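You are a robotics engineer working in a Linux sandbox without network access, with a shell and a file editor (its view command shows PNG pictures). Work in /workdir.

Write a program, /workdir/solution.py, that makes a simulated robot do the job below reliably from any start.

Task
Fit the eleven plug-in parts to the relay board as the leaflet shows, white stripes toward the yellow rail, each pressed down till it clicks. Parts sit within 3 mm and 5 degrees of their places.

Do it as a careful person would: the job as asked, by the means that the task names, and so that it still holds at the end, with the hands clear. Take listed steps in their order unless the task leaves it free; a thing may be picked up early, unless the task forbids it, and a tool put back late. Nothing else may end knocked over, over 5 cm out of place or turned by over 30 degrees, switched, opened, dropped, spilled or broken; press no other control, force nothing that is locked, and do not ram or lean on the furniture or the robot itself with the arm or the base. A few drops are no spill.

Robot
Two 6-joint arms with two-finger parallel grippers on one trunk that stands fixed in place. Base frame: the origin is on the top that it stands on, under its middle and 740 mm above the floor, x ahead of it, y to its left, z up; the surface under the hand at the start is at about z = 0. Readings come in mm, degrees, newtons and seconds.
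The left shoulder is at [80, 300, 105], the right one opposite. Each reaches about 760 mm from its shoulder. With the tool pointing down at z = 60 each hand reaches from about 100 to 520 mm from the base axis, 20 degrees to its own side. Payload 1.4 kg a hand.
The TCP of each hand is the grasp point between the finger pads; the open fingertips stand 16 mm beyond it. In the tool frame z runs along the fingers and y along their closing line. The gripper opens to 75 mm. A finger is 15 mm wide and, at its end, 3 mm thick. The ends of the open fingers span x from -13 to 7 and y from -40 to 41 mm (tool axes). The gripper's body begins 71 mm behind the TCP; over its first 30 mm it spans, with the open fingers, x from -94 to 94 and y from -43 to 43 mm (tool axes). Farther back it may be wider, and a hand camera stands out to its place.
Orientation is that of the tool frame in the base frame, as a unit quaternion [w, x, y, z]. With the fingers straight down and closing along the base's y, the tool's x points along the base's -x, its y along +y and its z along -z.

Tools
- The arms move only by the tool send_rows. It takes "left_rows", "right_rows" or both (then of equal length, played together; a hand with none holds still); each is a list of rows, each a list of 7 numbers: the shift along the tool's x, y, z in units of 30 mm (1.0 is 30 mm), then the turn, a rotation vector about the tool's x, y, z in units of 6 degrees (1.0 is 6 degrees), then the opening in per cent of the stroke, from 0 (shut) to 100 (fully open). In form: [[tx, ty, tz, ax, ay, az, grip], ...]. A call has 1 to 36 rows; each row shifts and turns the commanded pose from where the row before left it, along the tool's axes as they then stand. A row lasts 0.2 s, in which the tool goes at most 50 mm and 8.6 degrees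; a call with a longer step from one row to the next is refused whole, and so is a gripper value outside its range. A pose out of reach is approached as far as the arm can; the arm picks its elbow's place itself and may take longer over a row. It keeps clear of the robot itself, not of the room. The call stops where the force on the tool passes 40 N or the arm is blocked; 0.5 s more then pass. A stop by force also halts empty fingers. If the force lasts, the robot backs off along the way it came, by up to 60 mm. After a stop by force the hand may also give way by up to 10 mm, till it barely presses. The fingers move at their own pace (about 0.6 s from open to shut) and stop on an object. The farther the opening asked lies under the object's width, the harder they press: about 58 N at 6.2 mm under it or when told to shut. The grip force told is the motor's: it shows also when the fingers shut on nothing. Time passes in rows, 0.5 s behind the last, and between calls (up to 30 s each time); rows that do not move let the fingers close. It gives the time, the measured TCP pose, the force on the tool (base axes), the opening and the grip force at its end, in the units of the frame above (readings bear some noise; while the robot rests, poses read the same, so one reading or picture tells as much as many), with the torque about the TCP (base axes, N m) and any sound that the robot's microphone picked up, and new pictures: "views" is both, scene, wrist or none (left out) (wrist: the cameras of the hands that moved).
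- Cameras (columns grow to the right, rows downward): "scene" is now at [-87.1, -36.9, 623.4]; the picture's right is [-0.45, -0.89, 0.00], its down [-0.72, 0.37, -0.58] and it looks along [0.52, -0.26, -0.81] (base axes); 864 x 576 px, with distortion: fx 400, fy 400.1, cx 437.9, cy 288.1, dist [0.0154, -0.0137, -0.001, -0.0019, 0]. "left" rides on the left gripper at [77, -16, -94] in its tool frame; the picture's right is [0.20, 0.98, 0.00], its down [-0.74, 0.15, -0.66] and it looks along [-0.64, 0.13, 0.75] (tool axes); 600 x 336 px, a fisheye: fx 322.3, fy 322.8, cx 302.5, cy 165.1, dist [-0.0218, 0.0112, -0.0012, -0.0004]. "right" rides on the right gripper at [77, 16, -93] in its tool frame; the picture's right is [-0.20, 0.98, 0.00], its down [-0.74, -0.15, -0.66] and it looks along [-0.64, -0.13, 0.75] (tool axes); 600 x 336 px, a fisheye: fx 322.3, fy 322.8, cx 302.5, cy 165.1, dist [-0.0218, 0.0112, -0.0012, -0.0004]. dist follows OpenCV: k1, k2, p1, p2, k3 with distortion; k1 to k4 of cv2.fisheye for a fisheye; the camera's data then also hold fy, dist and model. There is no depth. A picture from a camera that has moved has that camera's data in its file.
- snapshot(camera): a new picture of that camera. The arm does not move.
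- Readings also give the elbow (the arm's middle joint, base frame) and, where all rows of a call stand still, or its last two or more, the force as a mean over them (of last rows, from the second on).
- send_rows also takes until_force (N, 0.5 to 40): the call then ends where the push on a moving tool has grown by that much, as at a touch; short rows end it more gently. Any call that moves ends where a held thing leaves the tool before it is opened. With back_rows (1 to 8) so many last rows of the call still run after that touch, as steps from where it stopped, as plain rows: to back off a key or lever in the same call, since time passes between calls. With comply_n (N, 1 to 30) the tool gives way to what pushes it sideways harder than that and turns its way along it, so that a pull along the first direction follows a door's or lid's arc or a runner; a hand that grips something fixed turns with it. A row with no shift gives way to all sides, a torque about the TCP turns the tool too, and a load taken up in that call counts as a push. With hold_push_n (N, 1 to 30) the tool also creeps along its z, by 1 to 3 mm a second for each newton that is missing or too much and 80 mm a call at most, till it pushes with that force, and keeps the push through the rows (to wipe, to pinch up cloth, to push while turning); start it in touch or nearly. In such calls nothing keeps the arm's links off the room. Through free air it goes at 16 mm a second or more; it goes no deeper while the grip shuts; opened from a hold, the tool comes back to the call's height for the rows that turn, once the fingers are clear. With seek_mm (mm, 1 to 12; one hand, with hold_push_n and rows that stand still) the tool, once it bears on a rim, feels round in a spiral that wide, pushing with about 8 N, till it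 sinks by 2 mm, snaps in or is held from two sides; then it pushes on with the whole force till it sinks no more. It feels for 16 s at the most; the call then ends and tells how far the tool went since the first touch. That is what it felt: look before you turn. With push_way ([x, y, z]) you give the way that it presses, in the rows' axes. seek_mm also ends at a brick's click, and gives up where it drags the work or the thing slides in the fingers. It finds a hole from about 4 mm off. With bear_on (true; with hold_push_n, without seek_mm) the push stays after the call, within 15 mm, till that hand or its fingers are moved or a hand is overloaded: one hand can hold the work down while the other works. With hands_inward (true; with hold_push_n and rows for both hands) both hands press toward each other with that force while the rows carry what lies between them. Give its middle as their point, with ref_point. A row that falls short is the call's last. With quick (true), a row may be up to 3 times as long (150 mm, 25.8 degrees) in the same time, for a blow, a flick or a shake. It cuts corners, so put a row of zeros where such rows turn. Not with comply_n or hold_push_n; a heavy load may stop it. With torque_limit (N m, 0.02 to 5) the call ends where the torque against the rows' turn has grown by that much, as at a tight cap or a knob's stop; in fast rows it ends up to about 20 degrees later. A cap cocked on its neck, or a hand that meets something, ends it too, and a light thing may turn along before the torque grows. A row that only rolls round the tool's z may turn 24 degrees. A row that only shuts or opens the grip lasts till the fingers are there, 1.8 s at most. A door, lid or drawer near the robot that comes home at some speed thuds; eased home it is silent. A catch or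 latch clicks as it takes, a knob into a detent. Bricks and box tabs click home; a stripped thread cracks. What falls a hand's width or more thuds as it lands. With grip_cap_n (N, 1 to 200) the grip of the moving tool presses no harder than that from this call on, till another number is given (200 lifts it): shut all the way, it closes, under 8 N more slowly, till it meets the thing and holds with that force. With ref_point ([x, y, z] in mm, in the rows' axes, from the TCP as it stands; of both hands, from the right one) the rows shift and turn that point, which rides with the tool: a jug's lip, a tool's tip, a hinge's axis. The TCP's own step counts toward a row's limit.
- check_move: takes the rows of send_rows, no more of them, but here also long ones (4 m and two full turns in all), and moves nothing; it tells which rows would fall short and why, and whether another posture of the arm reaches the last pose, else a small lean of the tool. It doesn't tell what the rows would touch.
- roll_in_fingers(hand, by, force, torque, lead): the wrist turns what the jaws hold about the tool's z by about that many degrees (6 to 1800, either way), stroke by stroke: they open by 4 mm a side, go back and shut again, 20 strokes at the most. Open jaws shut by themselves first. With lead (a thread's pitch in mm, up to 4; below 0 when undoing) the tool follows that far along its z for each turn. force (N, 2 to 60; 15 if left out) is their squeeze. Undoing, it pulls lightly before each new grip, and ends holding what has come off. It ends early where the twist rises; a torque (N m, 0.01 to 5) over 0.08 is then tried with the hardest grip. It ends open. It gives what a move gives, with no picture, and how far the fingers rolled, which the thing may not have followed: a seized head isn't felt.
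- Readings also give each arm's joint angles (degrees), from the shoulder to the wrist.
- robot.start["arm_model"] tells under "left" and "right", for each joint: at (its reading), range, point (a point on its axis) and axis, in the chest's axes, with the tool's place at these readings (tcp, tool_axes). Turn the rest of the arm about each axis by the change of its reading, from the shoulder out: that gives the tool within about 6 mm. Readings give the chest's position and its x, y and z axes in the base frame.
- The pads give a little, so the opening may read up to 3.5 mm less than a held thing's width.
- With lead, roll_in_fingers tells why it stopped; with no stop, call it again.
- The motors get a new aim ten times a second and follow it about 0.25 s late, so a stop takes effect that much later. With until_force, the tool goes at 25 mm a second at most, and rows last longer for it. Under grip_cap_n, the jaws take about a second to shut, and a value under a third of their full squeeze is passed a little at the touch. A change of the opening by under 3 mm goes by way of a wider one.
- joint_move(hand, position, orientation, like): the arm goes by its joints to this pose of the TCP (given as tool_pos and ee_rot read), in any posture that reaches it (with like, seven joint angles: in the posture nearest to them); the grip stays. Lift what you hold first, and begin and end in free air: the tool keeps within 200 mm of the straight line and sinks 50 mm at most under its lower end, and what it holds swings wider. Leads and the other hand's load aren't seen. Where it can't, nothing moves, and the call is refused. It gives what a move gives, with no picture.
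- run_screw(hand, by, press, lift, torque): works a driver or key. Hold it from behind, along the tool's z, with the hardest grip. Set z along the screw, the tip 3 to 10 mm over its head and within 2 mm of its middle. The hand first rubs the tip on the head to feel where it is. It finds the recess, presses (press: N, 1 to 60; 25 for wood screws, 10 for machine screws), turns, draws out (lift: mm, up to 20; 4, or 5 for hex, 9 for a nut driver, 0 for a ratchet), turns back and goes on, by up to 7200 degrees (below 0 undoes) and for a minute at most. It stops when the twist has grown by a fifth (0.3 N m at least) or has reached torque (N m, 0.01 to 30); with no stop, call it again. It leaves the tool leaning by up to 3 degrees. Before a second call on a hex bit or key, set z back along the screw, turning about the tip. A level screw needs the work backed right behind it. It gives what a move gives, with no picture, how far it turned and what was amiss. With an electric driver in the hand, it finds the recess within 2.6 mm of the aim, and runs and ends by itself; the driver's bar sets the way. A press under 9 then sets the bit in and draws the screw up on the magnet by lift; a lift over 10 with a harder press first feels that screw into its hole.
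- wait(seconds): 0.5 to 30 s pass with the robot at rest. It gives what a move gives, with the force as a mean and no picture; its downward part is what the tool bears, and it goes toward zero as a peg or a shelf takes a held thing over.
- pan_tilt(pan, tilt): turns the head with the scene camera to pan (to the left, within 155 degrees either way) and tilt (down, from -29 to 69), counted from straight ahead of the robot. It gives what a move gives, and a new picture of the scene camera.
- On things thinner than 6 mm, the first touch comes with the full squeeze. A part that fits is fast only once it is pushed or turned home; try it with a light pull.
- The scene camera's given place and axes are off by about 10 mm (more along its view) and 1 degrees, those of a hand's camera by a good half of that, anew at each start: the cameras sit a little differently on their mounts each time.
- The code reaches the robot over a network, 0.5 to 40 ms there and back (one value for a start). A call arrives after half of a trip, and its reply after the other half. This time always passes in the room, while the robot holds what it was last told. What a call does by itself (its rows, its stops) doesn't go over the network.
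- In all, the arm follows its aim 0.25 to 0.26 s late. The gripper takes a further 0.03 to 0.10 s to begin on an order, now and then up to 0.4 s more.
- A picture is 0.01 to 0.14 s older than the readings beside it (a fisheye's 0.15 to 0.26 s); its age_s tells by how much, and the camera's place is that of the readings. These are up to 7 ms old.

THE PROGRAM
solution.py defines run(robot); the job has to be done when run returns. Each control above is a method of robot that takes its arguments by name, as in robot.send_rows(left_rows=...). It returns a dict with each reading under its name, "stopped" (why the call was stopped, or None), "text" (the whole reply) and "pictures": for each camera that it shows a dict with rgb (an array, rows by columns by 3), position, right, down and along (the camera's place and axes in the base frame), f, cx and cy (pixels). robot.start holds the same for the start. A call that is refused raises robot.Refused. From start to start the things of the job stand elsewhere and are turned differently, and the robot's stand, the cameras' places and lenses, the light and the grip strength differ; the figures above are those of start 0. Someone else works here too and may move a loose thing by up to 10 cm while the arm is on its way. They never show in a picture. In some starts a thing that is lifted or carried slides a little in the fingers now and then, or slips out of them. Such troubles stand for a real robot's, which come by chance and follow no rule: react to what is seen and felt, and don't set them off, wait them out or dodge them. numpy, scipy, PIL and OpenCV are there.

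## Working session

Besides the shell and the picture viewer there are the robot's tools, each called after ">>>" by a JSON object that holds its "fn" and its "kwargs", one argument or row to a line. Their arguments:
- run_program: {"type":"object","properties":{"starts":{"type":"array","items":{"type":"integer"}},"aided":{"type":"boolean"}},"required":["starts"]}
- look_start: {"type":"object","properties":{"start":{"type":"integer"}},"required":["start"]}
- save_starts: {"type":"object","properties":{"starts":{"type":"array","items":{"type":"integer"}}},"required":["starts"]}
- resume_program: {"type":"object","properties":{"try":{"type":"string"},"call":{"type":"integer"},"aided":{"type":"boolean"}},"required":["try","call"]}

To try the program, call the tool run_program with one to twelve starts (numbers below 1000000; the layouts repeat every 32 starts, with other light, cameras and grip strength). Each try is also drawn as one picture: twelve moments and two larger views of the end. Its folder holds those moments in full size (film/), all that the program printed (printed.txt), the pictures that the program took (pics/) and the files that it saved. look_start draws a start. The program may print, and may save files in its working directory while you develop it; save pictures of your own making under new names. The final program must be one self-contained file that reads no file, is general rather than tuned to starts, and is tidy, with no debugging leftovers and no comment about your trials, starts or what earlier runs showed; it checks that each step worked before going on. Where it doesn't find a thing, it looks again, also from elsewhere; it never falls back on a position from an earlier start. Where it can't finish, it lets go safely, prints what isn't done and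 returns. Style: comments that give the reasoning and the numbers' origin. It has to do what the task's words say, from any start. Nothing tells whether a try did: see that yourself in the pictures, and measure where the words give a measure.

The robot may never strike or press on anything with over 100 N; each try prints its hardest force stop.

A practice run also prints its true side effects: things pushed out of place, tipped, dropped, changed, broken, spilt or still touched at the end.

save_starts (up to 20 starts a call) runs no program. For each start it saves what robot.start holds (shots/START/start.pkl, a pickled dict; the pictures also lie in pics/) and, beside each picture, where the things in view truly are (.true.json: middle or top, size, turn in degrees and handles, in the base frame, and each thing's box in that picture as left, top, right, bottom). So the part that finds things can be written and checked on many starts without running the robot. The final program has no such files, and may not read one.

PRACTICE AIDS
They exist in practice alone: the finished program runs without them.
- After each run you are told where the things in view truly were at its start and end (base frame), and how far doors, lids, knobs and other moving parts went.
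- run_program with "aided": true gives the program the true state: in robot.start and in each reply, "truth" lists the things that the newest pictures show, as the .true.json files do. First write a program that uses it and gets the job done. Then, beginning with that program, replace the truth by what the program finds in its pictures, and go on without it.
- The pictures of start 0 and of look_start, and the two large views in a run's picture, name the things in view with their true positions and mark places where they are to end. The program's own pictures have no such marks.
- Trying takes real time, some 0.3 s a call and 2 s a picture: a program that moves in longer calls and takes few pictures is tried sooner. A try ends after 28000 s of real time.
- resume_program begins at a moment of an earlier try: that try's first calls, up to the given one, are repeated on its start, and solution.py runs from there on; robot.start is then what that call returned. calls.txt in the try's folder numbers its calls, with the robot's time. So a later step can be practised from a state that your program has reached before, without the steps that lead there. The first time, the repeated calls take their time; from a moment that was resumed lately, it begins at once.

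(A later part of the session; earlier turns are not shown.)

```bash
cd /workdir; cat src/52_locate.py src/54_spot.py
```

```text
# ------------------------------------------------------------------- a part's full pose

class Crop:
    """The piece of a picture round a point, as a camera aimed at that point would show it. It
    scores poses of a part by how well each pixel that the part would cover suits its material."""

    HALF, PITCH = 80, 0.6      # pixels, and mm a pixel at the point's distance

    def __init__(self, picture, point, colour, bodies=()):
        self.picture, self.eye = picture, picture.eye
        self.distance = np.linalg.norm(point - self.eye)
        self.axes, self.focal = axes_along(unit(point - self.eye)), self.distance / self.PITCH
        steps = np.arange(-self.HALF, self.HALF + 1.0)
        self.rays = unit(np.stack(np.meshgrid(steps, steps, self.focal), -1)[:, :, 0]) @ self.axes.T
        pixels = picture.project(self.eye + self.rays)
        rgb = picture.sample(picture.rgb, pixels)
        own, bench, white, pink = (likeness(rgb, name) for name in (colour, "bench", "white", "pink"))
        # Nothing can be told where a known body is in front, or behind in the part's own colour.
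        few = self.rays[::2, ::2]
        bodies = [*picture.fingers, *bodies]
        depth, body, material, _ = (a.reshape(*few.shape[:2], -1) for a in cast(bodies, self.eye, few.reshape(-1, 3)))
        alike = np.isin(material, [MATERIAL[name] for name in LOOKS_LIKE.get(colour, (colour,))])
        hidden = (depth < self.distance - 15) | ((body >= 0) & (body < len(picture.fingers)) & (depth < self.distance + 15))

        def widened(mask):
            return cv2.dilate(cv2.resize(mask.astype(np.float32), own.shape), np.ones((5, 5)))

        alike, shown = widened(alike), picture.shows(pixels, 1)
        doubtful = np.maximum(widened(hidden) * (1 - own * (1 - alike)), 0)
        self.own = own * (1 - alike) * shown
        ground = np.maximum(bench, 0.7 * pink) * (1 - own)
        other = np.clip(1 - own - ground - white, 0, 1)
        maps = np.zeros((len(MATERIAL), *own.shape), np.float32)
        maps[MATERIAL[colour]] = self.own + 0.15 * own * alike - ground - 0.9 * white - 0.4 * other
        maps[MATERIAL["white"]] = 2.5 * white - 1.5 * own - ground - 0.2 * other
        maps[MATERIAL["metal"]] = 0.8 * (white + other) - 0.5 * own - 0.6 * ground
        maps[MATERIAL["pins"]] = 0.5 * (white + other) + 0.4 * own - 0.2 * ground
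        maps[MATERIAL["hole"]] = 2.5 * ramp(-rgb[..., 1], -60, -40) * (1 - 0.6 * own) - 0.3 * own - ground - white
        maps *= shown * (1 - doubtful)
        maps[:, [0, -1]] = maps[:, :, [0, -1]] = -0.5
        self.maps, self.white = maps, white * (1 - doubtful) * shown

    def seeds(self):
        """Rays to the thickest patches of the part's colour, the most central first."""
        thick = cv2.GaussianBlur(self.own, (0, 0), 8 / self.PITCH)
        rows, columns = np.nonzero((thick == cv2.dilate(thick, np.ones((21, 21)))) & (thick > 0.12))
        order = np.argsort(np.hypot(rows - self.HALF, columns - self.HALF))
        return self.rays[rows[order], columns[order]]

    def scores(self, kind, rotations, middles, count):
        """Scores of many poses, from `count` points of the nearest aspect; mm2 that suit."""
        points, materials, areas = kind.aspects
        offsets = middles - self.eye
        aspect = (np.einsum("nji,nj->ni", rotations, offsets) @ SIGHT_LINES.T).argmax(1)
        to_camera = (np.swapaxes(rotations, 1, 2) @ self.axes).astype(np.float32)
        local = points[aspect, :count] @ to_camera + (offsets @ self.axes).astype(np.float32)[:, None]
        pixels = (local[..., :2] * (self.focal / local[..., 2:]) + (self.HALF + 0.5)).astype(np.int32)
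        np.clip(pixels, 0, 2 * self.HALF, out=pixels)
        values = self.maps[materials[aspect, :count], pixels[..., 1], pixels[..., 0]]
        return values.mean(1) * areas[aspect] * self.distance ** 2 / (offsets ** 2).sum(1)

    def score(self, kind, frame):
        """The exact score of one pose, the best that it could be, and the stripe's area seen."""
        _, body, material, _ = cast([(kind.shape, frame)], self.eye, self.rays.reshape(-1, 3))
        covered = np.flatnonzero(body == 0)
        values = self.maps.reshape(len(MATERIAL), -1)[material[covered], covered]
        on_stripe = covered[material[covered] == MATERIAL["white"]]
        return np.array([values.sum(), np.count_nonzero(values), self.white.ravel()[on_stripe].sum()]) * self.PITCH ** 2


# What else in the models has a part's colour.
LOOKS_LIKE = {"black": ("black", "finger", "hole"), "green": ("green", "pcb", "header"),
              "yellow": ("yellow", "rail")}


def first_guesses(kind, crop, ray, ground):
    """All attitudes in steps of 15 degrees, each resting where the ray meets the part's middle."""
    spins = np.array([about_z(angle) for angle in range(0, 360, 15)])
    aimed = np.array([axes_along(line).T for line in SIGHT_LINES[::2]])
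    flat = (spins[:, None] @ kind.lying).reshape(-1, 3, 3)
    rotations = np.vstack([flat, (axes_along(ray) @ spins[:, None] @ aimed).reshape(-1, 3, 3)])
    heights = -(rotations[:, 2] @ (kind.shape.hull - kind.shape.middle).T).min(1)
    level = ground(crop.eye + ray * (12 - crop.eye[2]) / min(ray[2], -0.1))
    reach = (heights + level - crop.eye[2]) / min(ray[2], -0.1)
    return rotations, crop.eye + ray * reach[:, None]


def climb(rate, rotations, middles, stages, rng):
    """Keep the best poses and let each try random small changes. A stage is (poses kept, tries
    of each, points scored, spread in mm, spread in degrees)."""
    for keep, tries, count, shift, angle in stages:
        best = np.argsort(-rate(rotations, middles, count))
        if keep < 100:
            best = distinct(rotations, middles, best, keep)
        rotations, middles = rotations[best[:keep]], middles[best[:keep]]
        for _ in range(3):
            changes = rng.normal(size=(len(middles), tries, 6)) * rng.uniform(0.2, 1.3, (len(middles), tries, 1))
            changes[:, 0] = 0
            changes[:, 1::3, 3:] = 0
            changes[:, 2::3, 3:5] = 0
            turns = Rotation.from_rotvec(np.radians(angle) * changes[..., 3:].reshape(-1, 3)).as_matrix()
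            tried = (turns @ np.repeat(rotations, tries, 0), (middles[:, None] + shift * changes[..., :3]).reshape(-1, 3))
            best = rate(*tried, count).reshape(-1, tries).argmax(1) + tries * np.arange(len(middles))
            rotations, middles = tried[0][best], tried[1][best]
    rates = rate(rotations, middles, 400)
    best = distinct(rotations, middles, np.argsort(-rates), len(rates))
    return rotations[best], middles[best], rates[best]


def distinct(rotations, middles, order, most):
    """The first poses in this order that differ from all before them by 20 degrees or 6 mm."""
    kept = []
    while len(order) and len(kept) < most:
        kept.append(order[0])
        cosines = ((rotations[order] * rotations[kept[-1]]).sum((1, 2)) - 1) / 2
        order = order[(cosines < 0.94) | (np.linalg.norm(middles[order] - middles[kept[-1]], axis=1) > 6)]
    return np.array(kept)


def laid_flat(kind, frame, ground):
    """The nearest pose in which the part lies flat, if the given one is close to it."""
    up = frame[2, :3]
    lying = max(kind.lying, key=lambda rotation: rotation[2] @ up)
    axes = turn_between(frame[:3, :3] @ lying[2], UP) @ frame[:3, :3]
    middle = apply(frame, kind.shape.middle)
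    flat = pose(axes, middle - axes @ kind.shape.middle)
    corners = apply(flat, kind.shape.hull)
    feet = corners[corners[:, 2] < corners[:, 2].min() + 1]
    drop = ground(feet).min() - corners[:, 2].min()
    return shifted(flat, drop * UP) if lying[2] @ up > np.cos(np.radians(12)) and abs(drop) < 8 else None


class Guess:
    """A pose of a part that has been fitted to the edges in some crops, and its merit."""

    def __init__(self, kind, frame, resting, crops, bodies, prior=None):
        self.kind, self.resting, self.start = kind, resting, frame
        if prior is None:
            prior = stiffness([4, 4, 1], [0.7, 0.7, 8]) if resting else stiffness(4, 6)
        self.fit = Fit([crop.picture for crop in crops], kind.shape, frame, prior, (5, 4, 3, 2, 2), bodies)
        self.pose, self.middle = self.fit.pose, apply(self.fit.pose, kind.shape.middle)
        area, most, self.stripe = sum(crop.score(kind, self.pose) for crop in crops)
        self.filled = area / max(most, 100)
        self.merit = (area + most * 0.3 * self.fit.share) / len(crops) * (1.02 if resting else 1)


def locate(kinds, pictures, point, bodies, ground):
    """Guesses, best first, at the part that the pictures show near a point. `ground` gives the
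    height of what it may rest on; `bodies` are the known things around it."""
    crops = [Crop(picture, point, kinds[0].colour, bodies) for picture in pictures]
    lead = max(crops, key=lambda crop: crop.own.sum())
    rng, found = np.random.default_rng(0), []
    for kind in kinds:
        def rate(rotations, middles, count, kind=kind):
            corners = (kind.shape.hull - kind.shape.middle) @ np.swapaxes(rotations, 1, 2) + middles[:, None]
            hovering = np.abs((corners[..., 2] - ground(corners)).min(1))
            suits = sum(crop.scores(kind, rotations, middles, count) for crop in crops) / len(crops)
            return suits - 6 * np.clip(hovering - 1.5, 0, 15)

        for ray in lead.seeds()[:1]:
            stages = [(400, 5, 64, 2.5, 5), (60, 10, 160, 1.5, 5), (14, 18, 400, 1.0, 3), (10, 18, 400, 0.5, 2)]
            found += [(merit, kind, pose(rotation, middle - rotation @ kind.shape.middle)) for rotation, middle, merit
                      in zip(*climb(rate, *first_guesses(kind, lead, ray, ground), stages, rng))]
    found.sort(key=lambda entry: -entry[0])
    guesses = []
    for merit, kind, frame in found[:6]:
        if merit > max(0.85 * found[0][0], 30):
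            flat = laid_flat(kind, frame, ground)
            guesses.append(Guess(kind, frame, False, crops, bodies))
            if flat is not None:
                guesses.append(Guess(kind, flat, True, crops, bodies))
    return sorted(guesses, key=lambda guess: -guess.merit)

# ------------------------------------------------------------------------ spotting parts

PART_COLOURS = ("black", "purple", "red", "yellow", "blue", "orange", "green")


class Spot:
    """A patch of a part's colour that has not yet been looked at closely."""

    def __init__(self, colour, point, area):
        self.colour, self.middle, self.area = colour, point, area

    def block(self):
        return Block(pose(position=self.middle * [1, 1, 0]), (0, 0, -50), (0, 0, 20), 26)


def in_good_view(picture, point, margin):
    """Whether a point is seen steeply and closely enough to tell what lies there."""
    offset = point - picture.eye
    return (picture.shows(picture.project(point), margin) and unit(offset)[2] < -0.45
            and offset @ picture.pose[:3, 2] > 0 and np.linalg.norm(offset) < (380 if picture.fisheye else 1400))


def coloured_patches(picture, bodies, ground):
    """Spots that have a part's size and colour and that none of the known bodies explains."""
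    columns, rows = np.meshgrid(*(np.arange(1, size, 3) for size in picture.size))
    rays = picture.rays(np.dstack([columns, rows])).reshape(-1, 3)
    _, body, material, _ = (a.reshape(*rows.shape, -1) for a in cast([*bodies, *picture.fingers], picture.eye, rays))
    smooth = cv2.GaussianBlur(picture.rgb, (0, 0), 0.7)
    brush = np.ones((5, 5) if picture.fisheye else (3, 3))

    def widened(mask):
        mask = cv2.dilate(mask.astype(np.uint8), brush)
        return cv2.resize(mask, tuple(picture.size), interpolation=cv2.INTER_NEAREST) > 0

    calm = np.maximum(np.maximum(likeness(smooth, "bench"), likeness(smooth, "pink")), widened(body >= 0))
    spots = []
    for colour in PART_COLOURS:
        # The leaflet shows parts of every colour.
        alike = [MATERIAL[name] for name in ("paper", "finger", *LOOKS_LIKE.get(colour, (colour,)))]
        mask = ((likeness(smooth, colour) > 0.5) & ~widened(np.isin(material, alike))).astype(np.uint8)
        mask = cv2.morphologyEx(cv2.morphologyEx(mask, cv2.MORPH_CLOSE, brush), cv2.MORPH_OPEN, brush)
        _, labels, stats, middles = cv2.connectedComponentsWithStats(mask)
        depths = cv2.distanceTransform(mask, cv2.DIST_L2, 3)
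        for label in np.flatnonzero(stats[1:, 4] > 20) + 1:
            point = picture.on_level(middles[label], 12 + ground(picture.on_level(middles[label], 12)))
            scale = np.linalg.norm(point - picture.eye) / picture.focal[0]
            area, patch = stats[label, 4] * scale ** 2, labels == label
            if not (in_good_view(picture, point, 12) and 80 < area < 2600 and stats[label, 2:4].max() * scale < 90):
                continue
            thickness = depths[patch].max() * scale
            around = calm[cv2.dilate(patch.astype(np.uint8), np.ones((11, 11))) > mask].mean()
            # Shadows and the robot are dark too, but thinner or lighter (over 50) than the
            # buzzer, or they run out of the picture.
            inside = picture.shows(np.array([stats[label, :2], stats[label, :2] + stats[label, 2:4]]), 2).all()
            if (thickness > 7.5 and around > 0.55 and np.median(smooth[patch, 1]) < 50 and inside
                    if colour == "black" else thickness > 3.5 and around > 0.2):
                spots.append(Spot(colour, point, area))
    return spots
```

```bash
cd /workdir; cat src/60_cell.py src/64_inventory.py
```

```text
# --------------------------------------------------------------------- the work place

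class Setback(Exception):
    """A step did not work out; the caller may try another way."""


class Missing(Setback):
    """A part is nowhere to be seen."""


def attitude(pitch, tilt, spin):
    """Tool axes at heading 0: fingers pitched outward, tilted sideways, and spun about themselves."""
    return about_y(-pitch) @ about_x(tilt) @ np.diag([-1.0, 1, -1]) @ about_z(spin)


ATTITUDES = np.array([attitude(*angles) for angles in itertools.product(
    range(-30, 76, 15), range(-45, 46, 15), range(-110, 111, 22))])
LEANING = np.array([attitude(pitch, 0, spin) for pitch in (-42, -20, 0, 25, 45) for spin in (-90, 0, 90)])
# Drawn back, the right arm also aside, the arms leave the bench free for the head to see.
PARKED = {"left": np.array([-10, -25, 110, 55, 0, 0.0]), "right": np.array([-105, -5, 95, 60, 0, 0.0])}
BENCH_GRID = np.stack(np.meshgrid(np.arange(-100, 950, 10.0), np.arange(-1100, 800, 10.0), 0.0,
                                  indexing="ij"), -1)[:, :, 0]


def rod(start, end, radius):
    way = unit(end - start)
    side = unit(np.cross(way, [0.3, 0.9, 0.1]))
    frame = pose(np.array([way, side, np.cross(way, side)]).T, start)
    return Block(frame, (0, 0, 0), (np.linalg.norm(end - start), 0, 0), radius)


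def arm_blocks(hand, posture):
    tool, joints, _ = chain(hand, posture)
    return ([post(*BASES[hand][:2], 48, 165), Block(tool, (-94, -62, -100), (5, 62, 16), 3),
             rod(joints[5], apply(tool, (-44, 0, -100)), 42),
             rod(apply(tool, (-20, 0, -125)), apply(tool, palm_spheres(hand)[-1, :3]), 22)]
            + [rod(joints[i], joints[i + 1], 48) for i in (1, 2, 3)])


class Cell:
    """The robot together with what it has seen of its work place."""

    # No part stands higher than this (a relay is 38 mm tall); the hands travel above it.
    PART_HEIGHT = 40.0

    def __init__(self, robot):
        self.robot = robot
        self.arms = {hand: Arm(robot, hand) for hand in BASES}
        self.survey = Survey(self.arms)
        self.tints, self.bare = {}, np.zeros(BENCH_GRID.shape[:2], bool)
        self.board = self.leaflet = self.wall = None
        self.kitting, self.spots, self.parts, self.fitted = [], [], [], {}

    # ---- pictures

    def develop(self, data, arm=None):
        """A camera's data as a picture with a calibrated pose and balanced colours."""
        picture = Picture(data, arm)
        self.survey.place(picture)
        if self.tints.get(picture.camera) is None:
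            # The strip between the arms' bases is bench; the scene camera then shows the rest.
            x, y = BENCH_GRID[..., 0], BENCH_GRID[..., 1]
            bench = self.bare if arm else (x > 85) & (x < 330) & (np.abs(y) < 260)
            self.tints[picture.camera] = picture.bench_tint(BENCH_GRID[bench])
        tint = self.tints[picture.camera]
        picture.balance(log_chroma(BENCH_COLOUR) if tint is None else tint)
        if not arm:
            pixels = picture.project(BENCH_GRID)
            picture.bare = picture.shows(pixels) & (likeness(picture.sample(picture.rgb, pixels), "bench") > 0.5)
            self.bare |= picture.bare
        return picture

    def snap(self, arm):
        return self.develop(self.robot.snapshot(camera=arm.hand)["pictures"][arm.hand], arm)

    def overlook(self, point):
        """A picture of the scene camera, turned toward a point on the bench."""
        tilt = np.degrees(np.arctan2(620, np.hypot(*point[:2]) + 85))
        reply = self.robot.pan_tilt(pan=float(heading_of(point)), tilt=float(min(tilt, 68)))
        return self.develop(reply["pictures"]["scene"])

    # ---- obstacles

    def obstacles(self, arm, without=(), alone=False):
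        """Blocks for all that stands on the bench, the wall, and the rest of the robot. `alone`
        takes the other arm to be drawn back by then."""
        board, leaflet, doubt = self.board.pose, self.leaflet.pose, self.leaflet.doubt
        blocks = [post(0, 0, 56, 60), post(0, 0, 32, 700),
                  *(Block(pose(position=base), (-38, -102, -50), (38, 102, 20)) for base in BASES.values()),
                  Block(board, (-1500, self.wall, -100), (1500, self.wall + 500, 1500), 12),
                  Block(leaflet @ CARD, (-210, 0, 0), (210, 12, 296), doubt),
                  Block(leaflet, (-210 - doubt, -96.5, -50), (210 + doubt, 96.5 + doubt, 3)),
                  Block(leaflet, (-100, 0, 0), (100, 96.5, 200), doubt)]
        sideways = np.array([1, 1, 0]) * self.board.doubt
        blocks += [Block(board, low - sideways, high + sideways) for low, high in BOARD_LIMITS]
        blocks += [thing.block() for thing in (*self.kitting, *self.parts, *self.fitted.values(), *self.spots)
                   if thing not in without]
        for other in self.arms.values():
            if other is not arm:
                blocks += arm_blocks(other.hand, PARKED[other.hand] if alone else other.posture)
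        return blocks

    def bodies(self, without=()):
        return [thing.body for thing in (self.board, self.leaflet, *self.kitting, *self.parts, *self.fitted.values())
                if thing not in without]

    def ground(self, points):
        """Height of the flat surface under each point: bench, kitting block, plate or PCB."""
        heights = np.zeros(np.shape(points)[:-1])
        slabs = [(self.board.pose, (147, 90), 4), (self.board.pose, (125, 88), PCB_TOP)]
        for frame, half, top in slabs + [(block.pose, (85, 70), 12) for block in self.kitting]:
            local = np.abs((points[..., :2] - frame[:2, 3]) @ frame[:2, :2])
            heights = np.where((local[..., 0] < half[0]) & (local[..., 1] < half[1]), top, heights)
        return heights

    def room(self, arm, without=(), travel=False, alone=False):
        return Room(arm, self.obstacles(arm, without, alone) + [flat_top(self.PART_HEIGHT if travel else 0)])

    def bare_places(self):
        """Free places on the bench where the hands can stand in the most attitudes: one for
        each arm, and two for both."""
        inner = cv2.erode(self.bare.astype(np.uint8), np.ones((7, 7))) > 0
        points = BENCH_GRID[::3, ::3][inner[::3, ::3]]
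        blocks = self.obstacles(None, alone=True)
        free = gaps(blocks, points[:, None] + UP, np.zeros(1), 90).min(1)
        points, free = points[free > 40], free[free > 40]
        scopes = []
        for arm in self.arms.values():
            headings = np.array([about_z(heading_of(point - arm.base)) for point in points])
            tools = np.tile(np.eye(4), (len(points), len(LEANING), 1, 1))
            tools[..., :3, :3] = headings[:, None] @ LEANING
            tools[..., :3, 3] = points[:, None] + 14 * UP - 8 * tools[..., :3, 2]
            costs = hold_costs(self.room(arm, alone=True), tools, 30.0, 5)
            scopes.append((1 / costs).sum(1) * (1 + free / 90))
        places = []
        for scope in (*scopes, *[np.minimum(*scopes) + 0.1 * np.sqrt(np.prod(scopes, 0))] * 2):
            scope = scope * np.all([np.linalg.norm(points - place, axis=1) > 80 for place in places] + [scope > 0], 0)
            if scope.any():
                places.append(points[scope.argmax()])
        return places

    # ---- moving

    def way_to(self, arm, posture, opening=None, alone=False):
        if arm.spare(posture) < 0:
            return None
        wide = arm.load.width if arm.load else max(arm.opening if opening is None else opening, arm.width)
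        room = self.room(arm, travel=True, alone=alone)
        return room.route(arm.posture, posture, wide, arm.load and arm.load.spheres)

    def can_go(self, arm, posture, opening=None):
        return self.way_to(arm, posture, opening, alone=True) is not None

    def go(self, arm, posture, opening=None):
        """Swing to a posture by a free way, and come to rest there."""
        for other in self.arms.values():
            if other is not arm and not other.parked:
                self.park(other)
        arm.parked = False
        for _ in range(3):
            way = self.way_to(arm, posture, opening)
            if way is None:
                raise Setback("no free way")
            arrived = arm.swing(way, opening=opening, rest=1)
            self.check_grip(arm)
            if arrived:
                return
            if arm.reply["stopped"]:
                break
        raise Setback(f"the {arm.hand} arm did not arrive: {arm.reply['stopped']}")

    def check_grip(self, arm):
        """If the part has left the fingers, it is sought under them."""
        load = arm.load
        if load and (arm.width < min(4, load.width - 5) or "left the" in (arm.reply["stopped"] or "")):
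            arm.load = None
            self.spots.append(Spot(load.kind.colour, arm.tool[:3, 3] * [1, 1, 0] + 12 * UP, 500))
            raise Setback(f"the {load.kind.name} has slipped out")

    def park(self, arm):
        way = self.room(arm, travel=True).route(arm.posture, PARKED[arm.hand], STROKE)
        if way is None or not arm.swing(way, opening=STROKE):
            raise Setback(f"the {arm.hand} arm cannot be drawn back")
        arm.parked = True

    def viewpoints(self, arm, point, distances, above=0.2):
        """Free postures in which the camera sees a point `above` (radians) the picture's middle,
        clear of the open fingers. Gives them with the unit vectors from the point to the camera,
        and with a merit for a near and open view."""
        mount = self.survey.mount(arm.hand)
        sight = mount[:3, :3] @ [0, -np.sin(above), np.cos(above)]
        axes = about_z(heading_of(point - arm.base)) @ ATTITUDES
        tools = np.tile(np.eye(4), (len(distances), len(axes), 1, 1))
        tools[..., :3, :3] = axes
        for row, distance in zip(tools, distances):
            row[:, :3, 3] = point - axes @ (mount[:3, 3] + distance * sight)
        tools = tools.reshape(-1, 4, 4)
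        postures, toward = postures_for(arm.hand, tools), -tools[:, :3, :3] @ sight
        ranges = np.repeat(distances, len(axes))
        keep = np.flatnonzero((arm.spare(postures) > 6) & (toward[:, 2] > 0.3))
        # Close to the point the line of sight may graze things; it is less open then.
        blocks = [block for block in self.obstacles(arm, alone=True) if block.distance(point) > 2]
        lines = point + toward[keep, None] * np.linspace(20, 130, 12)[:, None]
        openness = gaps(blocks, lines, np.zeros(12), 15).min(1)
        free = (openness > 0) & (self.room(arm, travel=True, alone=True).clearance(postures[keep], STROKE) > 10)
        keep = keep[free]
        return postures[keep], toward[keep], 4 * openness[free] - 0.4 * ranges[keep]

    # ---- calibration

    def find_fixtures(self, picture):
        """Board, leaflet and wall from a scene picture. False if one of them does not show."""
        # A whole board scores 1.6 to 1.9 and a whole leaflet 1.4 to 1.8.
        if self.board is None:
            frame, score = find_pattern(picture, BOARD_PATTERN, np.array([350.0, -100]), 400,
                                        np.arange(-180, 180, 7.5))
            if score < 1.0:
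                return False
            self.board = Thing("board", BOARD, frame, doubt=15)
        fit = Fit([picture], BOARD, self.board.pose, stiffness(25, 2), (5, 4, 3, 2, 2))
        if fit.share > 0.4:
            self.survey.add(picture, fit, self.board)
            self.survey.solve([picture])
        yaws = heading_of(self.board.pose[:, 0]) + np.arange(-30, 31, 5)
        frame, score = find_pattern(picture, LEAFLET_PATTERN, apply(self.board.pose, (0, 270, 0)), 250, yaws)
        if score > 1.0:
            self.leaflet = Thing("leaflet", LEAFLET, frame, doubt=self.board.doubt + 8)
        if self.leaflet is None:
            return False
        # Where the wall's foot is hidden, take it to be right behind the leaflet.
        behind = apply(inverse(self.board.pose) @ self.leaflet.pose, (0, 96.5, 0))[1]
        self.wall = wall_distance(picture, self.board.pose) or self.wall or behind
        return True

    def sight_fingers(self, picture):
        """The fingers' outline tells how the camera sits on its mount. True if it was found."""
        fit = fit_fingers(picture)
        if fit.share > 0.4:
            self.survey.add(picture, fit)
            self.survey.solve([picture])
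        return fit.share > 0.4

    def sight_board(self, picture):
        """Fit the board in a hand's picture and add that to the survey; None if it fails."""
        others = self.bodies([self.board])
        prior = stiffness(20, 4)
        fit = Fit([picture], BOARD, self.board.pose, prior, (6, 4, 2, 2), others)
        if fit.share < 0.55:
            yaws = heading_of(self.board.pose[:, 0]) + np.arange(-12, 13, 4)
            frame, _ = find_pattern(picture, BOARD_PATTERN, self.board.pose[:3, 3], 70, yaws)
            again = Fit([picture], BOARD, frame, prior, (16, 12, 9, 6, 4, 3, 2, 2), others)
            fit = max(fit, again, key=lambda f: f.matched)
        if fit.share < 0.45 or fit.matched < 60:
            return None
        self.survey.add(picture, fit, self.board)
        self.survey.solve([picture])
        return fit

    def calibrate(self, arm, count):
        """Look at the board in postures that differ as much as they can."""
        postures, toward, merit = self.viewpoints(arm, apply(self.board.pose, (0, 0, PCB_TOP + 10)), (220, 290), 0.1)
        merit = 100 * toward[:, 2] + merit / 2
        used, seen = np.empty((0, 6)), 0
        while seen < count and len(used) < min(count + 4, len(postures)):
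            novelty = np.linalg.norm((postures[:, None] - used) * [2, 1, 1, 1, 1, 0.5], axis=2)
            posture = postures[np.argmax(merit + novelty.min(1, initial=200) * (seen > 0)
                                         - 1000 * (novelty < 15).any(1))]
            used = np.vstack([used, posture])
            self.go(arm, posture, STROKE)
            picture = self.snap(arm)
            if len(used) <= 2:
                self.sight_fingers(picture)
            seen += self.sight_board(picture) is not None
        return seen

# ------------------------------------------------------------- keeping track of the parts

class Inventory(Cell):
    """Finds the loose parts, and keeps what is known of them up to date."""

    def on_bench(self, points):
        """Whether points are in front of the wall, near the board, and within an arm's length."""
        x, y, _ = np.moveaxis(apply(inverse(self.board.pose), points), -1, 0)
        reach = np.min([np.linalg.norm(points - base, axis=-1) for base in BASES.values()], 0)
        return (np.abs(x) < 620) & (y > -400) & (y < self.wall - 20) & (reach > 60) & (reach < 830)

    def unhidden(self, picture, point, without=()):
        """Whether a part at this point would show well."""
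        if not in_good_view(picture, point, 25 if picture.fisheye else 15):
            return False
        distance, ray = np.linalg.norm(point - picture.eye), unit(point - picture.eye)
        fan = unit(point + 12 * np.vstack([axes_along(ray).T, -axes_along(ray).T]) - picture.eye)
        if (cast(picture.fingers, picture.eye, fan)[1] >= 0).any():
            return False
        line = point - ray * np.arange(20, distance - 100, 15)[:, None]
        arms = [arm for arm in self.arms.values() if arm.hand != picture.camera]
        return (cast(self.bodies(without), picture.eye, ray[None])[0][0] > distance - 15
                and all(block.distance(line).min(initial=99) > 20
                        for arm in arms for block in arm_blocks(arm.hand, arm.posture)))

    def notice(self, picture, held=()):
        """Bring the spots and the parts up to date where this picture shows the bench."""
        if picture.fisheye:
            for thing in (*self.kitting, self.leaflet):
                self.refit(picture, thing)
        for part in list(self.parts):
            if self.unhidden(picture, part.middle, [part]):
                ring = picture.project(part.middle + (5 if picture.fisheye else 10) * SIGHT_LINES[None, ::6])
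                if likeness(picture.sample(picture.rgb, ring), part.kind.colour).mean() < 0.1:
                    self.parts.remove(part)
        found = [spot for spot in coloured_patches(picture, [*self.bodies(), *held], self.ground)
                 if self.on_bench(spot.middle)]
        # A known part's edge may show beside its model, the more so from far away.
        found = [spot for spot in found if not any(
            part.kind.colour == spot.colour and np.linalg.norm(part.middle - spot.middle) < (16 if picture.fisheye else 35)
            for part in (*self.parts, *self.fitted.values()))]
        self.spots = [old for old in self.spots if not self.unhidden(picture, old.middle) and not any(
            new.colour == old.colour and np.linalg.norm(new.middle - old.middle) < 45 for new in found)]
        for spot in sorted(found, key=lambda spot: -spot.area):
            # A stripe can cut a part's patch in two.
            if not any(other.colour == spot.colour and np.linalg.norm(other.middle - spot.middle) < 26
                       for other in self.spots):
                self.spots.append(spot)

    def refit(self, picture, thing):
        """Set a kitting block or the leaflet right, as far as a hand's picture shows its edges."""
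        if thing.block().distance(picture.eye) < 260:
            reaches = (20, 14, 10, 6, 3, 2) if thing.doubt > 4 else (8, 5, 3, 2)
            fit = Fit([picture], thing.shape, thing.pose, thing.prior(thing.doubt, 0.3 * thing.doubt, 1, 0.3),
                      reaches, self.bodies([thing]))
            if fit.share > 0.4 and fit.matched > 15:
                thing.pose = pose(about_z(heading_of(fit.pose[:, 0])), fit.pose[:3, 3] * [1, 1, 0])
                thing.doubt = max(0.5 * thing.doubt, 1.5 if thing.shape is KITTING_BLOCK else 4)

    def look_round(self):
        """Draw the arms back and look over the whole bench with the head."""
        for arm in self.arms.values():
            if not arm.parked:
                self.park(arm)
        pictures = [self.overlook(apply(self.board.pose, (x, -60, 0))) for x in (0, -300, 300)]
        self.find_fixtures(pictures[0])
        found = []
        for picture in pictures:
            self.survey.place(picture)
        for side, picture in zip((-1, 1), pictures[1:]):
            yaws = heading_of(self.board.pose[:, 0]) + np.arange(-90, 90, 7.5)
            frame, score = find_pattern(picture, BLOCK_PATTERN, apply(self.board.pose, (300 * side, 0, 0)), 220, yaws)
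            # A whole block scores about 0.85.
            if score > 0.45:
                same = [block for block in self.kitting if np.linalg.norm(block.pose[:3, 3] - frame[:3, 3]) < 15]
                found += same or [Thing("kitting block", KITTING_BLOCK, frame, doubt=10)]
        self.kitting = found
        self.clear_now = np.any([picture.bare for picture in pictures], 0)
        for picture in pictures:
            self.notice(picture)

    def nearest_arm(self, point):
        """The right arm, which has the board, takes all that it reaches as well as the left."""
        return min(self.arms.values(), key=lambda arm: np.linalg.norm(point - arm.base)
                   + (0 if arm is self.fitter else 90))

    @property
    def fitter(self):
        return min(self.arms.values(), key=lambda arm: np.linalg.norm(self.board.middle - arm.base))

    def inspect(self, spot, arm=None):
        """Look at a spot from two sides or more, till it is clear what lies there, and how."""
        arm, point = arm or self.nearest_arm(spot.middle), spot.middle
        kinds = [kind for kind in KINDS.values() if kind.colour == spot.colour]
        pictures, tried, best = [], np.empty((0, 3)), None
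        for _ in range(6):
            postures, toward, merit = self.viewpoints(arm, point, (150, 185, 230), 0.25)
            if not len(postures):
                break
            novelty = np.linalg.norm(toward[:, None] - tried, axis=2).min(1, initial=2)
            merit += 70 * np.minimum(novelty, 1.1) - 60 * np.abs(toward[:, 2] - (0.75 if pictures else 0.95))
            if best and best.kind.striped and best.stripe < 25:
                merit += 80 * toward @ best.pose[:3, 2]
            order = np.argsort(0.1 * np.abs(postures - arm.posture).max(1) - merit)[:8]
            choice = next((index for index in order if self.can_go(arm, postures[index], STROKE)), None)
            if choice is None:
                break
            tried = np.vstack([tried, toward[choice]])
            self.go(arm, postures[choice], STROKE)
            picture = self.snap(arm)
            self.notice(picture)
            near = [other.middle for other in self.spots
                    if other.colour == spot.colour and np.linalg.norm(other.middle - point) < 125]
            if near:
                seen_at = min(near, key=lambda middle: np.linalg.norm(middle - point))
                if np.linalg.norm(seen_at - point) > 30:
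                    # It is not where it was, so the earlier pictures no longer hold.
                    pictures, tried, best = [], tried[:0], None
                point = point if best else seen_at
            elif len(tried) > 1 and not (best and best.filled > 0.5):
                break
            if not in_good_view(picture, point, 35):
                continue
            pictures = pictures[-2:] + [picture]
            guesses = locate(kinds, pictures, point, self.bodies(), self.ground)
            best = guesses[0] if guesses else None
            if best and best.filled > 0.5:
                point = best.middle
            if best and len(pictures) > 1 and is_clear(guesses, len(tried)):
                return self.enter(best, pictures)
        self.seen_unclearly = not len(tried) or bool(best and best.filled > 0.5)
        self.forget_spots(spot.colour, point)
        return None

    def forget_spots(self, colour, point):
        self.spots = [spot for spot in self.spots
                      if spot.colour != colour or np.linalg.norm(spot.middle - point) > 28]

    def enter(self, guess, pictures):
        """Take a part into the list. It also serves the survey as a landmark."""
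        part = Thing(guess.kind, guess.kind.shape, guess.start if guess.resting else guess.pose, guess.resting, 1.0)
        part.pose = guess.pose
        for picture in pictures:
            fit = Fit([picture], part.shape, part.pose, stiffness(3, 2), (6, 4, 3, 2, 2), self.bodies())
            if fit.share > 0.5:
                self.survey.add(picture, fit, part)
        self.survey.solve(pictures)
        self.parts.append(part)
        self.forget_spots(guess.kind.colour, part.middle)
        self.notice(pictures[-1])
        return part


def is_clear(guesses, looks):
    """Whether the best guess fits well, shows its stripe, and has no rival. After more looks
    less is asked, as a part in a corner never shows whole."""
    best, patience = guesses[0], 0.06 * max(looks - 2, 0)

    def differs(guess):
        angle = angle_of(inverse(best.pose) @ guess.pose)
        if not best.kind.striped:
            angle = min(angle, angle_of(about_z(180) @ (inverse(best.pose) @ guess.pose)[:3, :3]))
        return guess.kind is not best.kind or angle > 20

    rival = max([guess.merit for guess in guesses if differs(guess)], default=0)
    return (best.filled > 0.72 - patience and best.fit.share > 0.5 - patience
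            and rival < (0.94 + patience / 3) * best.merit
            and (best.stripe > 25 or not best.kind.striped or looks > 3))
```

```bash
cd /workdir; cat src/70_grasp.py src/72_rough.py src/74_plan.py
```

```text
# ---------------------------------------------------------------------- choosing a grasp

# How far the fingers lean from a part's upright, about their closing line.
LEANS = np.r_[np.arange(-180, -60, 15), np.arange(-60, 61, 5), np.arange(75, 180, 15)]


def sides_of(kind):
    """The pairs of faces that the fingers can close on: heading of the faces, their middle, the
    width across them, their length, and their lowest and highest z."""
    solids = [points for material, points in kind.shape.solids if material == kind.colour]
    body = solids[0] if kind.striped else np.vstack(solids)
    (wide, deep, _), heights = np.ptp(body, axis=0), (body[:, 2].min(), body[:, 2].max())
    sides = [(heading, np.zeros(3), *((wide, deep) if heading % 180 else (deep, wide)), heights)
             for heading in (0, 90, 180, 270)]
    if kind.name == "buzzer":
        # Its can is round: the pads meet it along a line, from any side.
        can = solids[1]
        sides += [(heading, can.mean(0) * [1, 1, 0], np.ptp(can[:, 0]), 8, (heights[1], can[:, 2].max()))
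                  for heading in range(0, 360, 30)]
    return sides


class Grasps:
    """All grasps on a kind of part: the tool's poses in the part's frame, the widths held, and
    costs that rise as the pads get less to hold. `seating` ones stay above a socket's rim."""

    def __init__(self, kind):
        rim = next(seat_of(name, kind)[1] for step in STEPS for name in step if step[name] == kind.name)
        entries = [entry for side in sides_of(kind) for lean in LEANS.tolist() for entry in self.on_side(side, lean, rim)]
        self.frames, self.widths, self.costs, self.seating = (np.array(column) for column in zip(*entries))

    @staticmethod
    def on_side(side, lean, rim):
        """For one lean, the best place of the fingertips under each set of limits."""
        heading, middle, width, length, (bottom, top) = side
        on_can = middle.any()
        if on_can and (abs(lean) > 50 or lean % 10):
            return
        axes = about_y(lean) @ np.diag([-1.0, 1, -1])
        face, tips = (np.array(list(itertools.product(np.arange(-half, half + 0.1, step), [0], heights)))
                      for half, step, heights in ((length / 2 - 0.5, 1.0, np.arange(bottom + 0.5, top, 1.0)),
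                                                  (length / 2 // 1 + 3, 1.0, np.arange(bottom - 2, top, 0.75))))
        x, _, z = np.moveaxis((face - tips[:, None]) @ axes, -1, 0)
        # The pad is 14 mm wide and is counted from 1 to 26 mm behind the fingertip.
        covered = (x > -8) & (x < 6) & (z < -1) & (z > -26)
        area = covered.sum(1)
        merit = np.minimum(area, 240) + 0.1 * area - 14 * np.abs(covered @ face[:, 0]) / np.maximum(area, 1)
        outline = tips[:, None] + np.array([(5.6, 0, 0), (-6.6, 0, 0), (-29.6, 0, -29)]) @ axes.T
        lowest, farthest = outline[..., 2].min(1), (-np.sign(lean) * outline[..., 0]).max(1)
        above_rim = lowest > max(rim + 1.5, bottom + 1 if on_can else 0)
        standing, lying = lowest > 2, farthest < length / 2 - (0.5 if length < 10 else 2)
        shallow = np.where(covered, z, 0).min(1) > -10
        limits = [above_rim] * (abs(lean) <= 60) + [standing & shallow] * (abs(lean) <= 60 and lean % 10 == 0)
        if abs(lean) >= 30 and not on_can:
            limits += [above_rim & lying] * (abs(lean) <= 60) + [lying] * (lean % 15 == 0)
        for best in {np.argmax(np.where(limit, merit, -999)) for limit in limits}:
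            if area[best] >= 36 and merit[best] > 10:
                frame = pose(about_z(heading), middle) @ pose(axes, tips[best] - FINGERTIP * axes[:, 2])
                yield frame, width, 12 / np.sqrt(area[best]), above_rim[best] and abs(lean) <= 60


def hold_costs(room, tools, widths, play, steepest=0.3):
    """For tool poses of any array shape, the cost of holding a part there with the fingers
    `play` mm off each side; infinite where the arm cannot get there or something is in the way."""
    arm = room.arm
    postures = postures_for(arm.hand, tools)
    spare = arm.spare(postures)
    costs = np.full(spare.shape, np.inf)
    possible = (spare > 3) & (tools[..., 2, 2] < -steepest)
    possible[possible] = (carried(tools[possible], room.palm)[..., 2] - room.palm[:, 3]).min(1) > room.PALM_MARGIN
    widths = np.broadcast_to(widths, spare.shape)
    for width in np.unique(widths[possible]):
        chosen = possible & (widths == width)
        found = room.gaps(postures[chosen], width + 2 * play, most=12)
        own = fold_gaps(arm, postures[chosen], width + 2 * play)
        # The last block is the bench, which the fingertips may graze.
        gap = np.minimum(found[:, :-1].min(1), own - 1)
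        costs[chosen] = np.where((gap > 0.2) & (found[:, -1] > 0.1), 2.5 / (np.maximum(gap, 0) + 1), np.inf)
    # The arm is surer with its joints off their ends and its fingers near upright.
    return costs + 0.08 * np.maximum(15 - spare, 0) + 1.5 * (1 + tools[..., 2, 2])


grasps_on = functools.cache(Grasps)


def way_out(room, tool, opening, load=None, distance=40):
    """The end of the freest straight way from a tool pose, or None. Empty fingers leave a part
    sideways to their closing line; a load goes straight up where the arm can do that."""
    back, up = -tool[:3, 2], UP if load else unit(UP - tool[:3, 1] * tool[2, 1])
    found = []
    for rank, way in enumerate((up, unit(up + back), back)):
        line = np.array([shifted(tool, step * way) for step in np.linspace(0, distance, 9)])
        postures = postures_for(room.arm.hand, line)
        free = room.clearance(postures, opening, load and load.spheres, most=4)
        if room.arm.spare(postures).min() > 1.5 and free[1:].min() > min(free[0], 1) - 0.5:
            found.append((free[1:].mean() - rank * (1 if load else 0.1), rank, line[-1]))
    return max(found)[2] if found else None


def squared_up(in_tool, grasp):
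    """Closing, the pads turn a part's faces square to them and bring it to their middle."""
    across, point = in_tool[:3, :3] @ grasp[:3, 1], apply(in_tool @ grasp, (0, 0, 8))
    return twisted(in_tool, np.r_[0, -point[1], 0, rotvec_of(turn_between(across, [0, 1, 0]))], point)


class Load:
    """A part in a hand: its pose in the tool frame, and the width at which it is held."""

    def __init__(self, kind, in_tool, width):
        self.kind, self.in_tool, self.width = kind, in_tool, width

    @property
    def spheres(self):
        return shape_spheres(self.kind.shape, self.in_tool)

    def body(self, tool):
        return self.kind.shape, tool @ self.in_tool

# ---------------------------------------------------------------- parts that lie awkwardly

FINE_ATTITUDES = np.array([attitude(*angles) for angles in itertools.product(
    np.arange(-45, 83, 7.5), range(-45, 46, 15), range(-110, 111, 10))])


def grid_in(low, high, step):
    ticks = [np.linspace(a, b, int((b - a) / step) + 1 + (b > a)) for a, b in zip(low, high)]
    return np.array(list(itertools.product(*ticks)))


def rough_grasps(room, part):
    """Grasps that are only good for fetching a part: on any two opposite faces, and up to 35
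    degrees askew. Gives (cost, tool pose, room that the part needs between the fingers)."""
    arm, shape, kind = room.arm, part.shape, part.kind
    body = np.vstack([points for material, points in shape.solids if material == kind.colour])
    bulk = grid_in(shape.low, shape.high, 3)
    bulk = np.vstack([bulk[shape.distance(bulk) < 0.5], shape.hull])
    steps = np.array(list(itertools.product(np.arange(-14, 14.1, 2), [0], np.arange(-16, 13, 1.5))))
    tools, widths, costs = [], [], []
    for axes in about_z(heading_of(part.middle - arm.base)) @ FINE_ATTITUDES:
        closing = np.abs(axes[:, 1] @ part.pose[:3, :3])
        across = closing.argmax()
        tool = pose(axes, part.middle - FINGERTIP * axes[:, 2])
        if closing[across] < 0.81 or arm.spare(postures_for(arm.hand, shifted(tool, -14 * axes[:, 2]))) < 0:
            continue
        to_tool, covered = inverse(tool) @ part.pose, []
        for end in (shape.low, shape.high):
            low, high = np.where(np.arange(3) == across, end, [body.min(0) + 1, body.max(0) - 1])
            x, _, z = np.moveaxis(apply(to_tool, grid_in(low, high, 2)) - steps[:, None], -1, 0)
            covered.append(4 * ((np.abs(x + 0.6) < 6) & (z < FINGERTIP - 1.5) & (z > -10)).sum(1))
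        area = np.minimum(*covered)
        x, y, z = np.moveaxis(apply(to_tool, bulk) - steps[area > 18, None], -1, 0)
        passed = (z < FINGERTIP + 1) & (x < 8) & (x > -9 - 0.85 * np.maximum(14 - z, 0))
        near, far = np.where(passed, y, 99).min(1), np.where(passed, y, -99).max(1)
        places = steps[area > 18] + np.outer((near + far) / 2, [0, 1, 0])
        tools += [shifted(tool, axes @ place) for place in places]
        widths += list(2 * np.ceil((far - near) / 2))
        costs += list(16 / np.sqrt(area[area > 18]) + 12 * (1 - closing[across]) + (across == 2))
    if not tools:
        return []
    tools, widths, costs = np.array(tools), np.array(widths), np.array(costs)
    tips = np.array([carried(tools, np.array([(x, 0, FINGERTIP)]))[:, 0, 2] for x in (-6.6, 5.4)]).min(0)
    keep = np.flatnonzero((tips - np.abs(tools[:, 2, 1]) * (widths / 2 + 4) > 0.5) & (widths < STROKE - 8)
                          & (arm.spare(postures_for(arm.hand, tools)) > 3))
    keep = np.random.default_rng(0).permutation(keep)[:15000]
    costs = costs[keep] + hold_costs(room, tools[keep], widths[keep], 1.5)
    return [(costs[i], tools[keep[i]], widths[keep[i]]) for i in np.argsort(costs)[:300] if costs[i] < np.inf]


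def drag_shifts(room, part):
    """Shifts along the bench that a part has room for, the most useful first: away from what
    stands around it, and to between 230 and 600 mm from the arm's base."""
    outline = shape_spheres(part.shape, shifted(part.pose, 1.5 * UP))[:, :3]
    blocks = [block for block in room.blocks[:-1] if block.distance(part.middle * [1, 1, 0] + outline[:, 2].min() * UP)
              > 1.6 or block.distance(part.middle) < 0]
    found = []
    for heading, length in itertools.product(range(0, 360, 15), (30, 45, 65)):
        shift = length * about_z(heading)[:, 0]
        free = gaps(blocks, outline + np.linspace(0, 1, 8)[:, None, None] * shift, 0, 20).min(1)
        reach = np.linalg.norm((part.middle + shift - room.arm.base)[:2])
        if free[1:].min() > min(free[0], 2) - 0.2:
            found.append((free[-1] - 0.6 * max(reach - 600, 230 - reach, 0) - 0.05 * length, heading, length, shift))
    return [entry[-1] for entry in sorted(found, reverse=True)]


def drag_touches(room, part, shift):
    """Tool poses in which the shut fingertips bear on a part's top and can make the shift."""
    arm, eye = room.arm, part.middle + 900 * UP
    rays = unit(part.middle + grid_in((-24, -24, 0), (24, 24, 0), 2) - eye)
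    depth, body, _, normal = cast([part.body], eye, rays)
    points = eye + rays * depth[:, None]
    on_top = (body == 0) & (normal[:, 2] > 0.7)
    on_top &= points[:, 2] > points[on_top, 2].max(initial=0) - (4 if part.resting else 12)
    inset = cv2.distanceTransform(on_top.reshape(25, 25).astype(np.uint8), cv2.DIST_L2, 3).ravel() * 2
    points, inset = points[inset > 3], inset[inset > 3]
    # Pressed behind its middle, a part is less ready to tip; but the tips must stay on it.
    offsets = (points - part.middle) @ about_z(heading_of(shift))
    merit = np.minimum(inset, 6) - 0.1 * np.abs(offsets[:, 0] + 5) - 0.5 * np.abs(offsets[:, 1])
    points, merit = points[merit > merit.max(initial=-99) - 5], merit[merit > merit.max(initial=-99) - 5]
    axes = about_z(heading_of(part.middle - arm.base)) @ FINE_ATTITUDES
    axes = axes[(axes[:, 2, 0] < 0.15 - 0.9 * axes[:, 2, 2]) & (axes[:, 2, 0] > -0.9)]
    corners = axes @ np.array([(x, y, FINGERTIP - 1) for x in (-6.6, 5.4) for y in (-2.9, 2.9)]).T
    weights = np.exp(-corners[:, 2:] / 0.7)
    tools = np.tile(np.eye(4), (len(points), len(axes), 1, 1))
    tools[..., :3, :3] = axes
    tools[..., :3, 3] = points[:, None] - (corners * weights).sum(2) / weights.sum(2)
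    costs = np.repeat(-0.3 * merit, len(axes))
    tools = tools.reshape(-1, 4, 4)
    keep = np.flatnonzero(arm.spare(postures_for(arm.hand, tools)) > 3)
    keep = np.random.default_rng(0).permutation(keep)[:4000]
    tools, costs = tools[keep], costs[keep]
    # The hand follows the part down if that gives way.
    for move in (0 * UP, shift / 2 - 3 * UP, shift - 5 * UP):
        costs = costs + hold_costs(room, pose(position=move) @ tools, 0.0, 0, steepest=0.1) / 3
    return [tools[i] for i in np.argsort(costs)[:40] if costs[i] < np.inf]

# ------------------------------------------------------------------- planning a part's way

class Plan:
    """The cheapest way of a part into its seat, if need be by way of bare places on the bench,
    where it is set down to be taken anew or by the other hand."""

    REGRASP = 3.0       # what one more setting down costs, next to the costs of `hold_costs`
    PLAY = 3.0          # the least room between an open finger and the part

    def __init__(self, cell, kind, seats, without=()):
        self.cell, self.kind, self.seats, self.grasps = cell, kind, seats, grasps_on(kind)
        self.rooms = {arm: cell.room(arm, without, alone=True) for arm in cell.arms.values()}
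        self.seating = {arm: np.where(self.grasps.seating, self.holding(arm, seats).min(0), np.inf)
                        for arm in self.rooms}

    def holding(self, arm, frames):
        """Costs of holding the part in each of these poses (rows) by each grasp (columns)."""
        return hold_costs(self.rooms[arm], frames[:, None] @ self.grasps.frames, self.grasps.widths, self.PLAY)

    def stops(self):
        """Poses in which the part can be set down, the cost of going on from each, and for each
        arm the cost of bringing it there, and on, by each grasp."""
        kind, frames, risks = self.kind, [], []
        # A fuse cannot stand on its blades, and a part on its top gains nothing.
        ways = [way for way in kind.lying[:5] if kind.striped or abs(way[2, 0]) < 0.1 and way[2, 2] < 0.5]
        for place, way, heading in itertools.product(self.cell.bare_places(), ways, range(0, 360, 15)):
            axes = about_z(heading) @ way
            middle, lowest = axes @ kind.shape.middle, (kind.shape.hull @ axes[2]).min()
            frames.append(pose(axes, place - (*middle[:2], lowest)))
            risks.append(self.REGRASP + (way[2, 2] < 0.5))
        frames = np.array(frames).reshape(-1, 4, 4)
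        holds = {arm: self.holding(arm, frames) for arm in self.rooms}
        onward = self.seating
        for _ in range(3):
            values = risks + np.min([(holds[arm] + self.grasps.costs + onward[arm]).min(1) for arm in holds], 0)
            onward = {arm: np.minimum(self.seating[arm], (holds[arm] + values[:, None]).min(0, initial=np.inf))
                      for arm in holds}
        return frames, values, onward

    def picks(self, part, penalty):
        """The arms and grasps to take the part with, and their costs, cheapest first."""
        here = {arm: self.holding(arm, part.pose[None])[0] + self.grasps.costs + penalty(arm) for arm in self.rooms}
        costs = {arm: here[arm] + self.seating[arm] for arm in here}
        # A way by a bare place costs 7 or so at the least; it need not be planned if it cannot win.
        if min(cost.min() for cost in costs.values()) > 7:
            costs = {arm: here[arm] + self.stops[2][arm] for arm in here}
        return sorted(((cost[index], arm, index) for arm, cost in costs.items()
                       for index in np.flatnonzero(cost < np.inf)), key=lambda entry: entry[0])

    def destinations(self, arm, load, may_seat=True):
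        """Where a part, held as it is, can go: (is a seat, pose), the best first."""
        def costs(frames):
            return hold_costs(self.rooms[arm], frames @ inverse(load.in_tool), load.width, self.PLAY - 1)

        seating = costs(self.seats) if may_seat else np.full(len(self.seats), np.inf)
        for index in np.argsort(seating):
            if seating[index] < 6:
                yield True, self.seats[index]
        frames, values, _ = self.stops
        staging = costs(frames) + np.minimum(values, 100)
        for index in np.argsort(staging)[:20]:
            if staging[index] < np.inf:
                yield False, frames[index]
```

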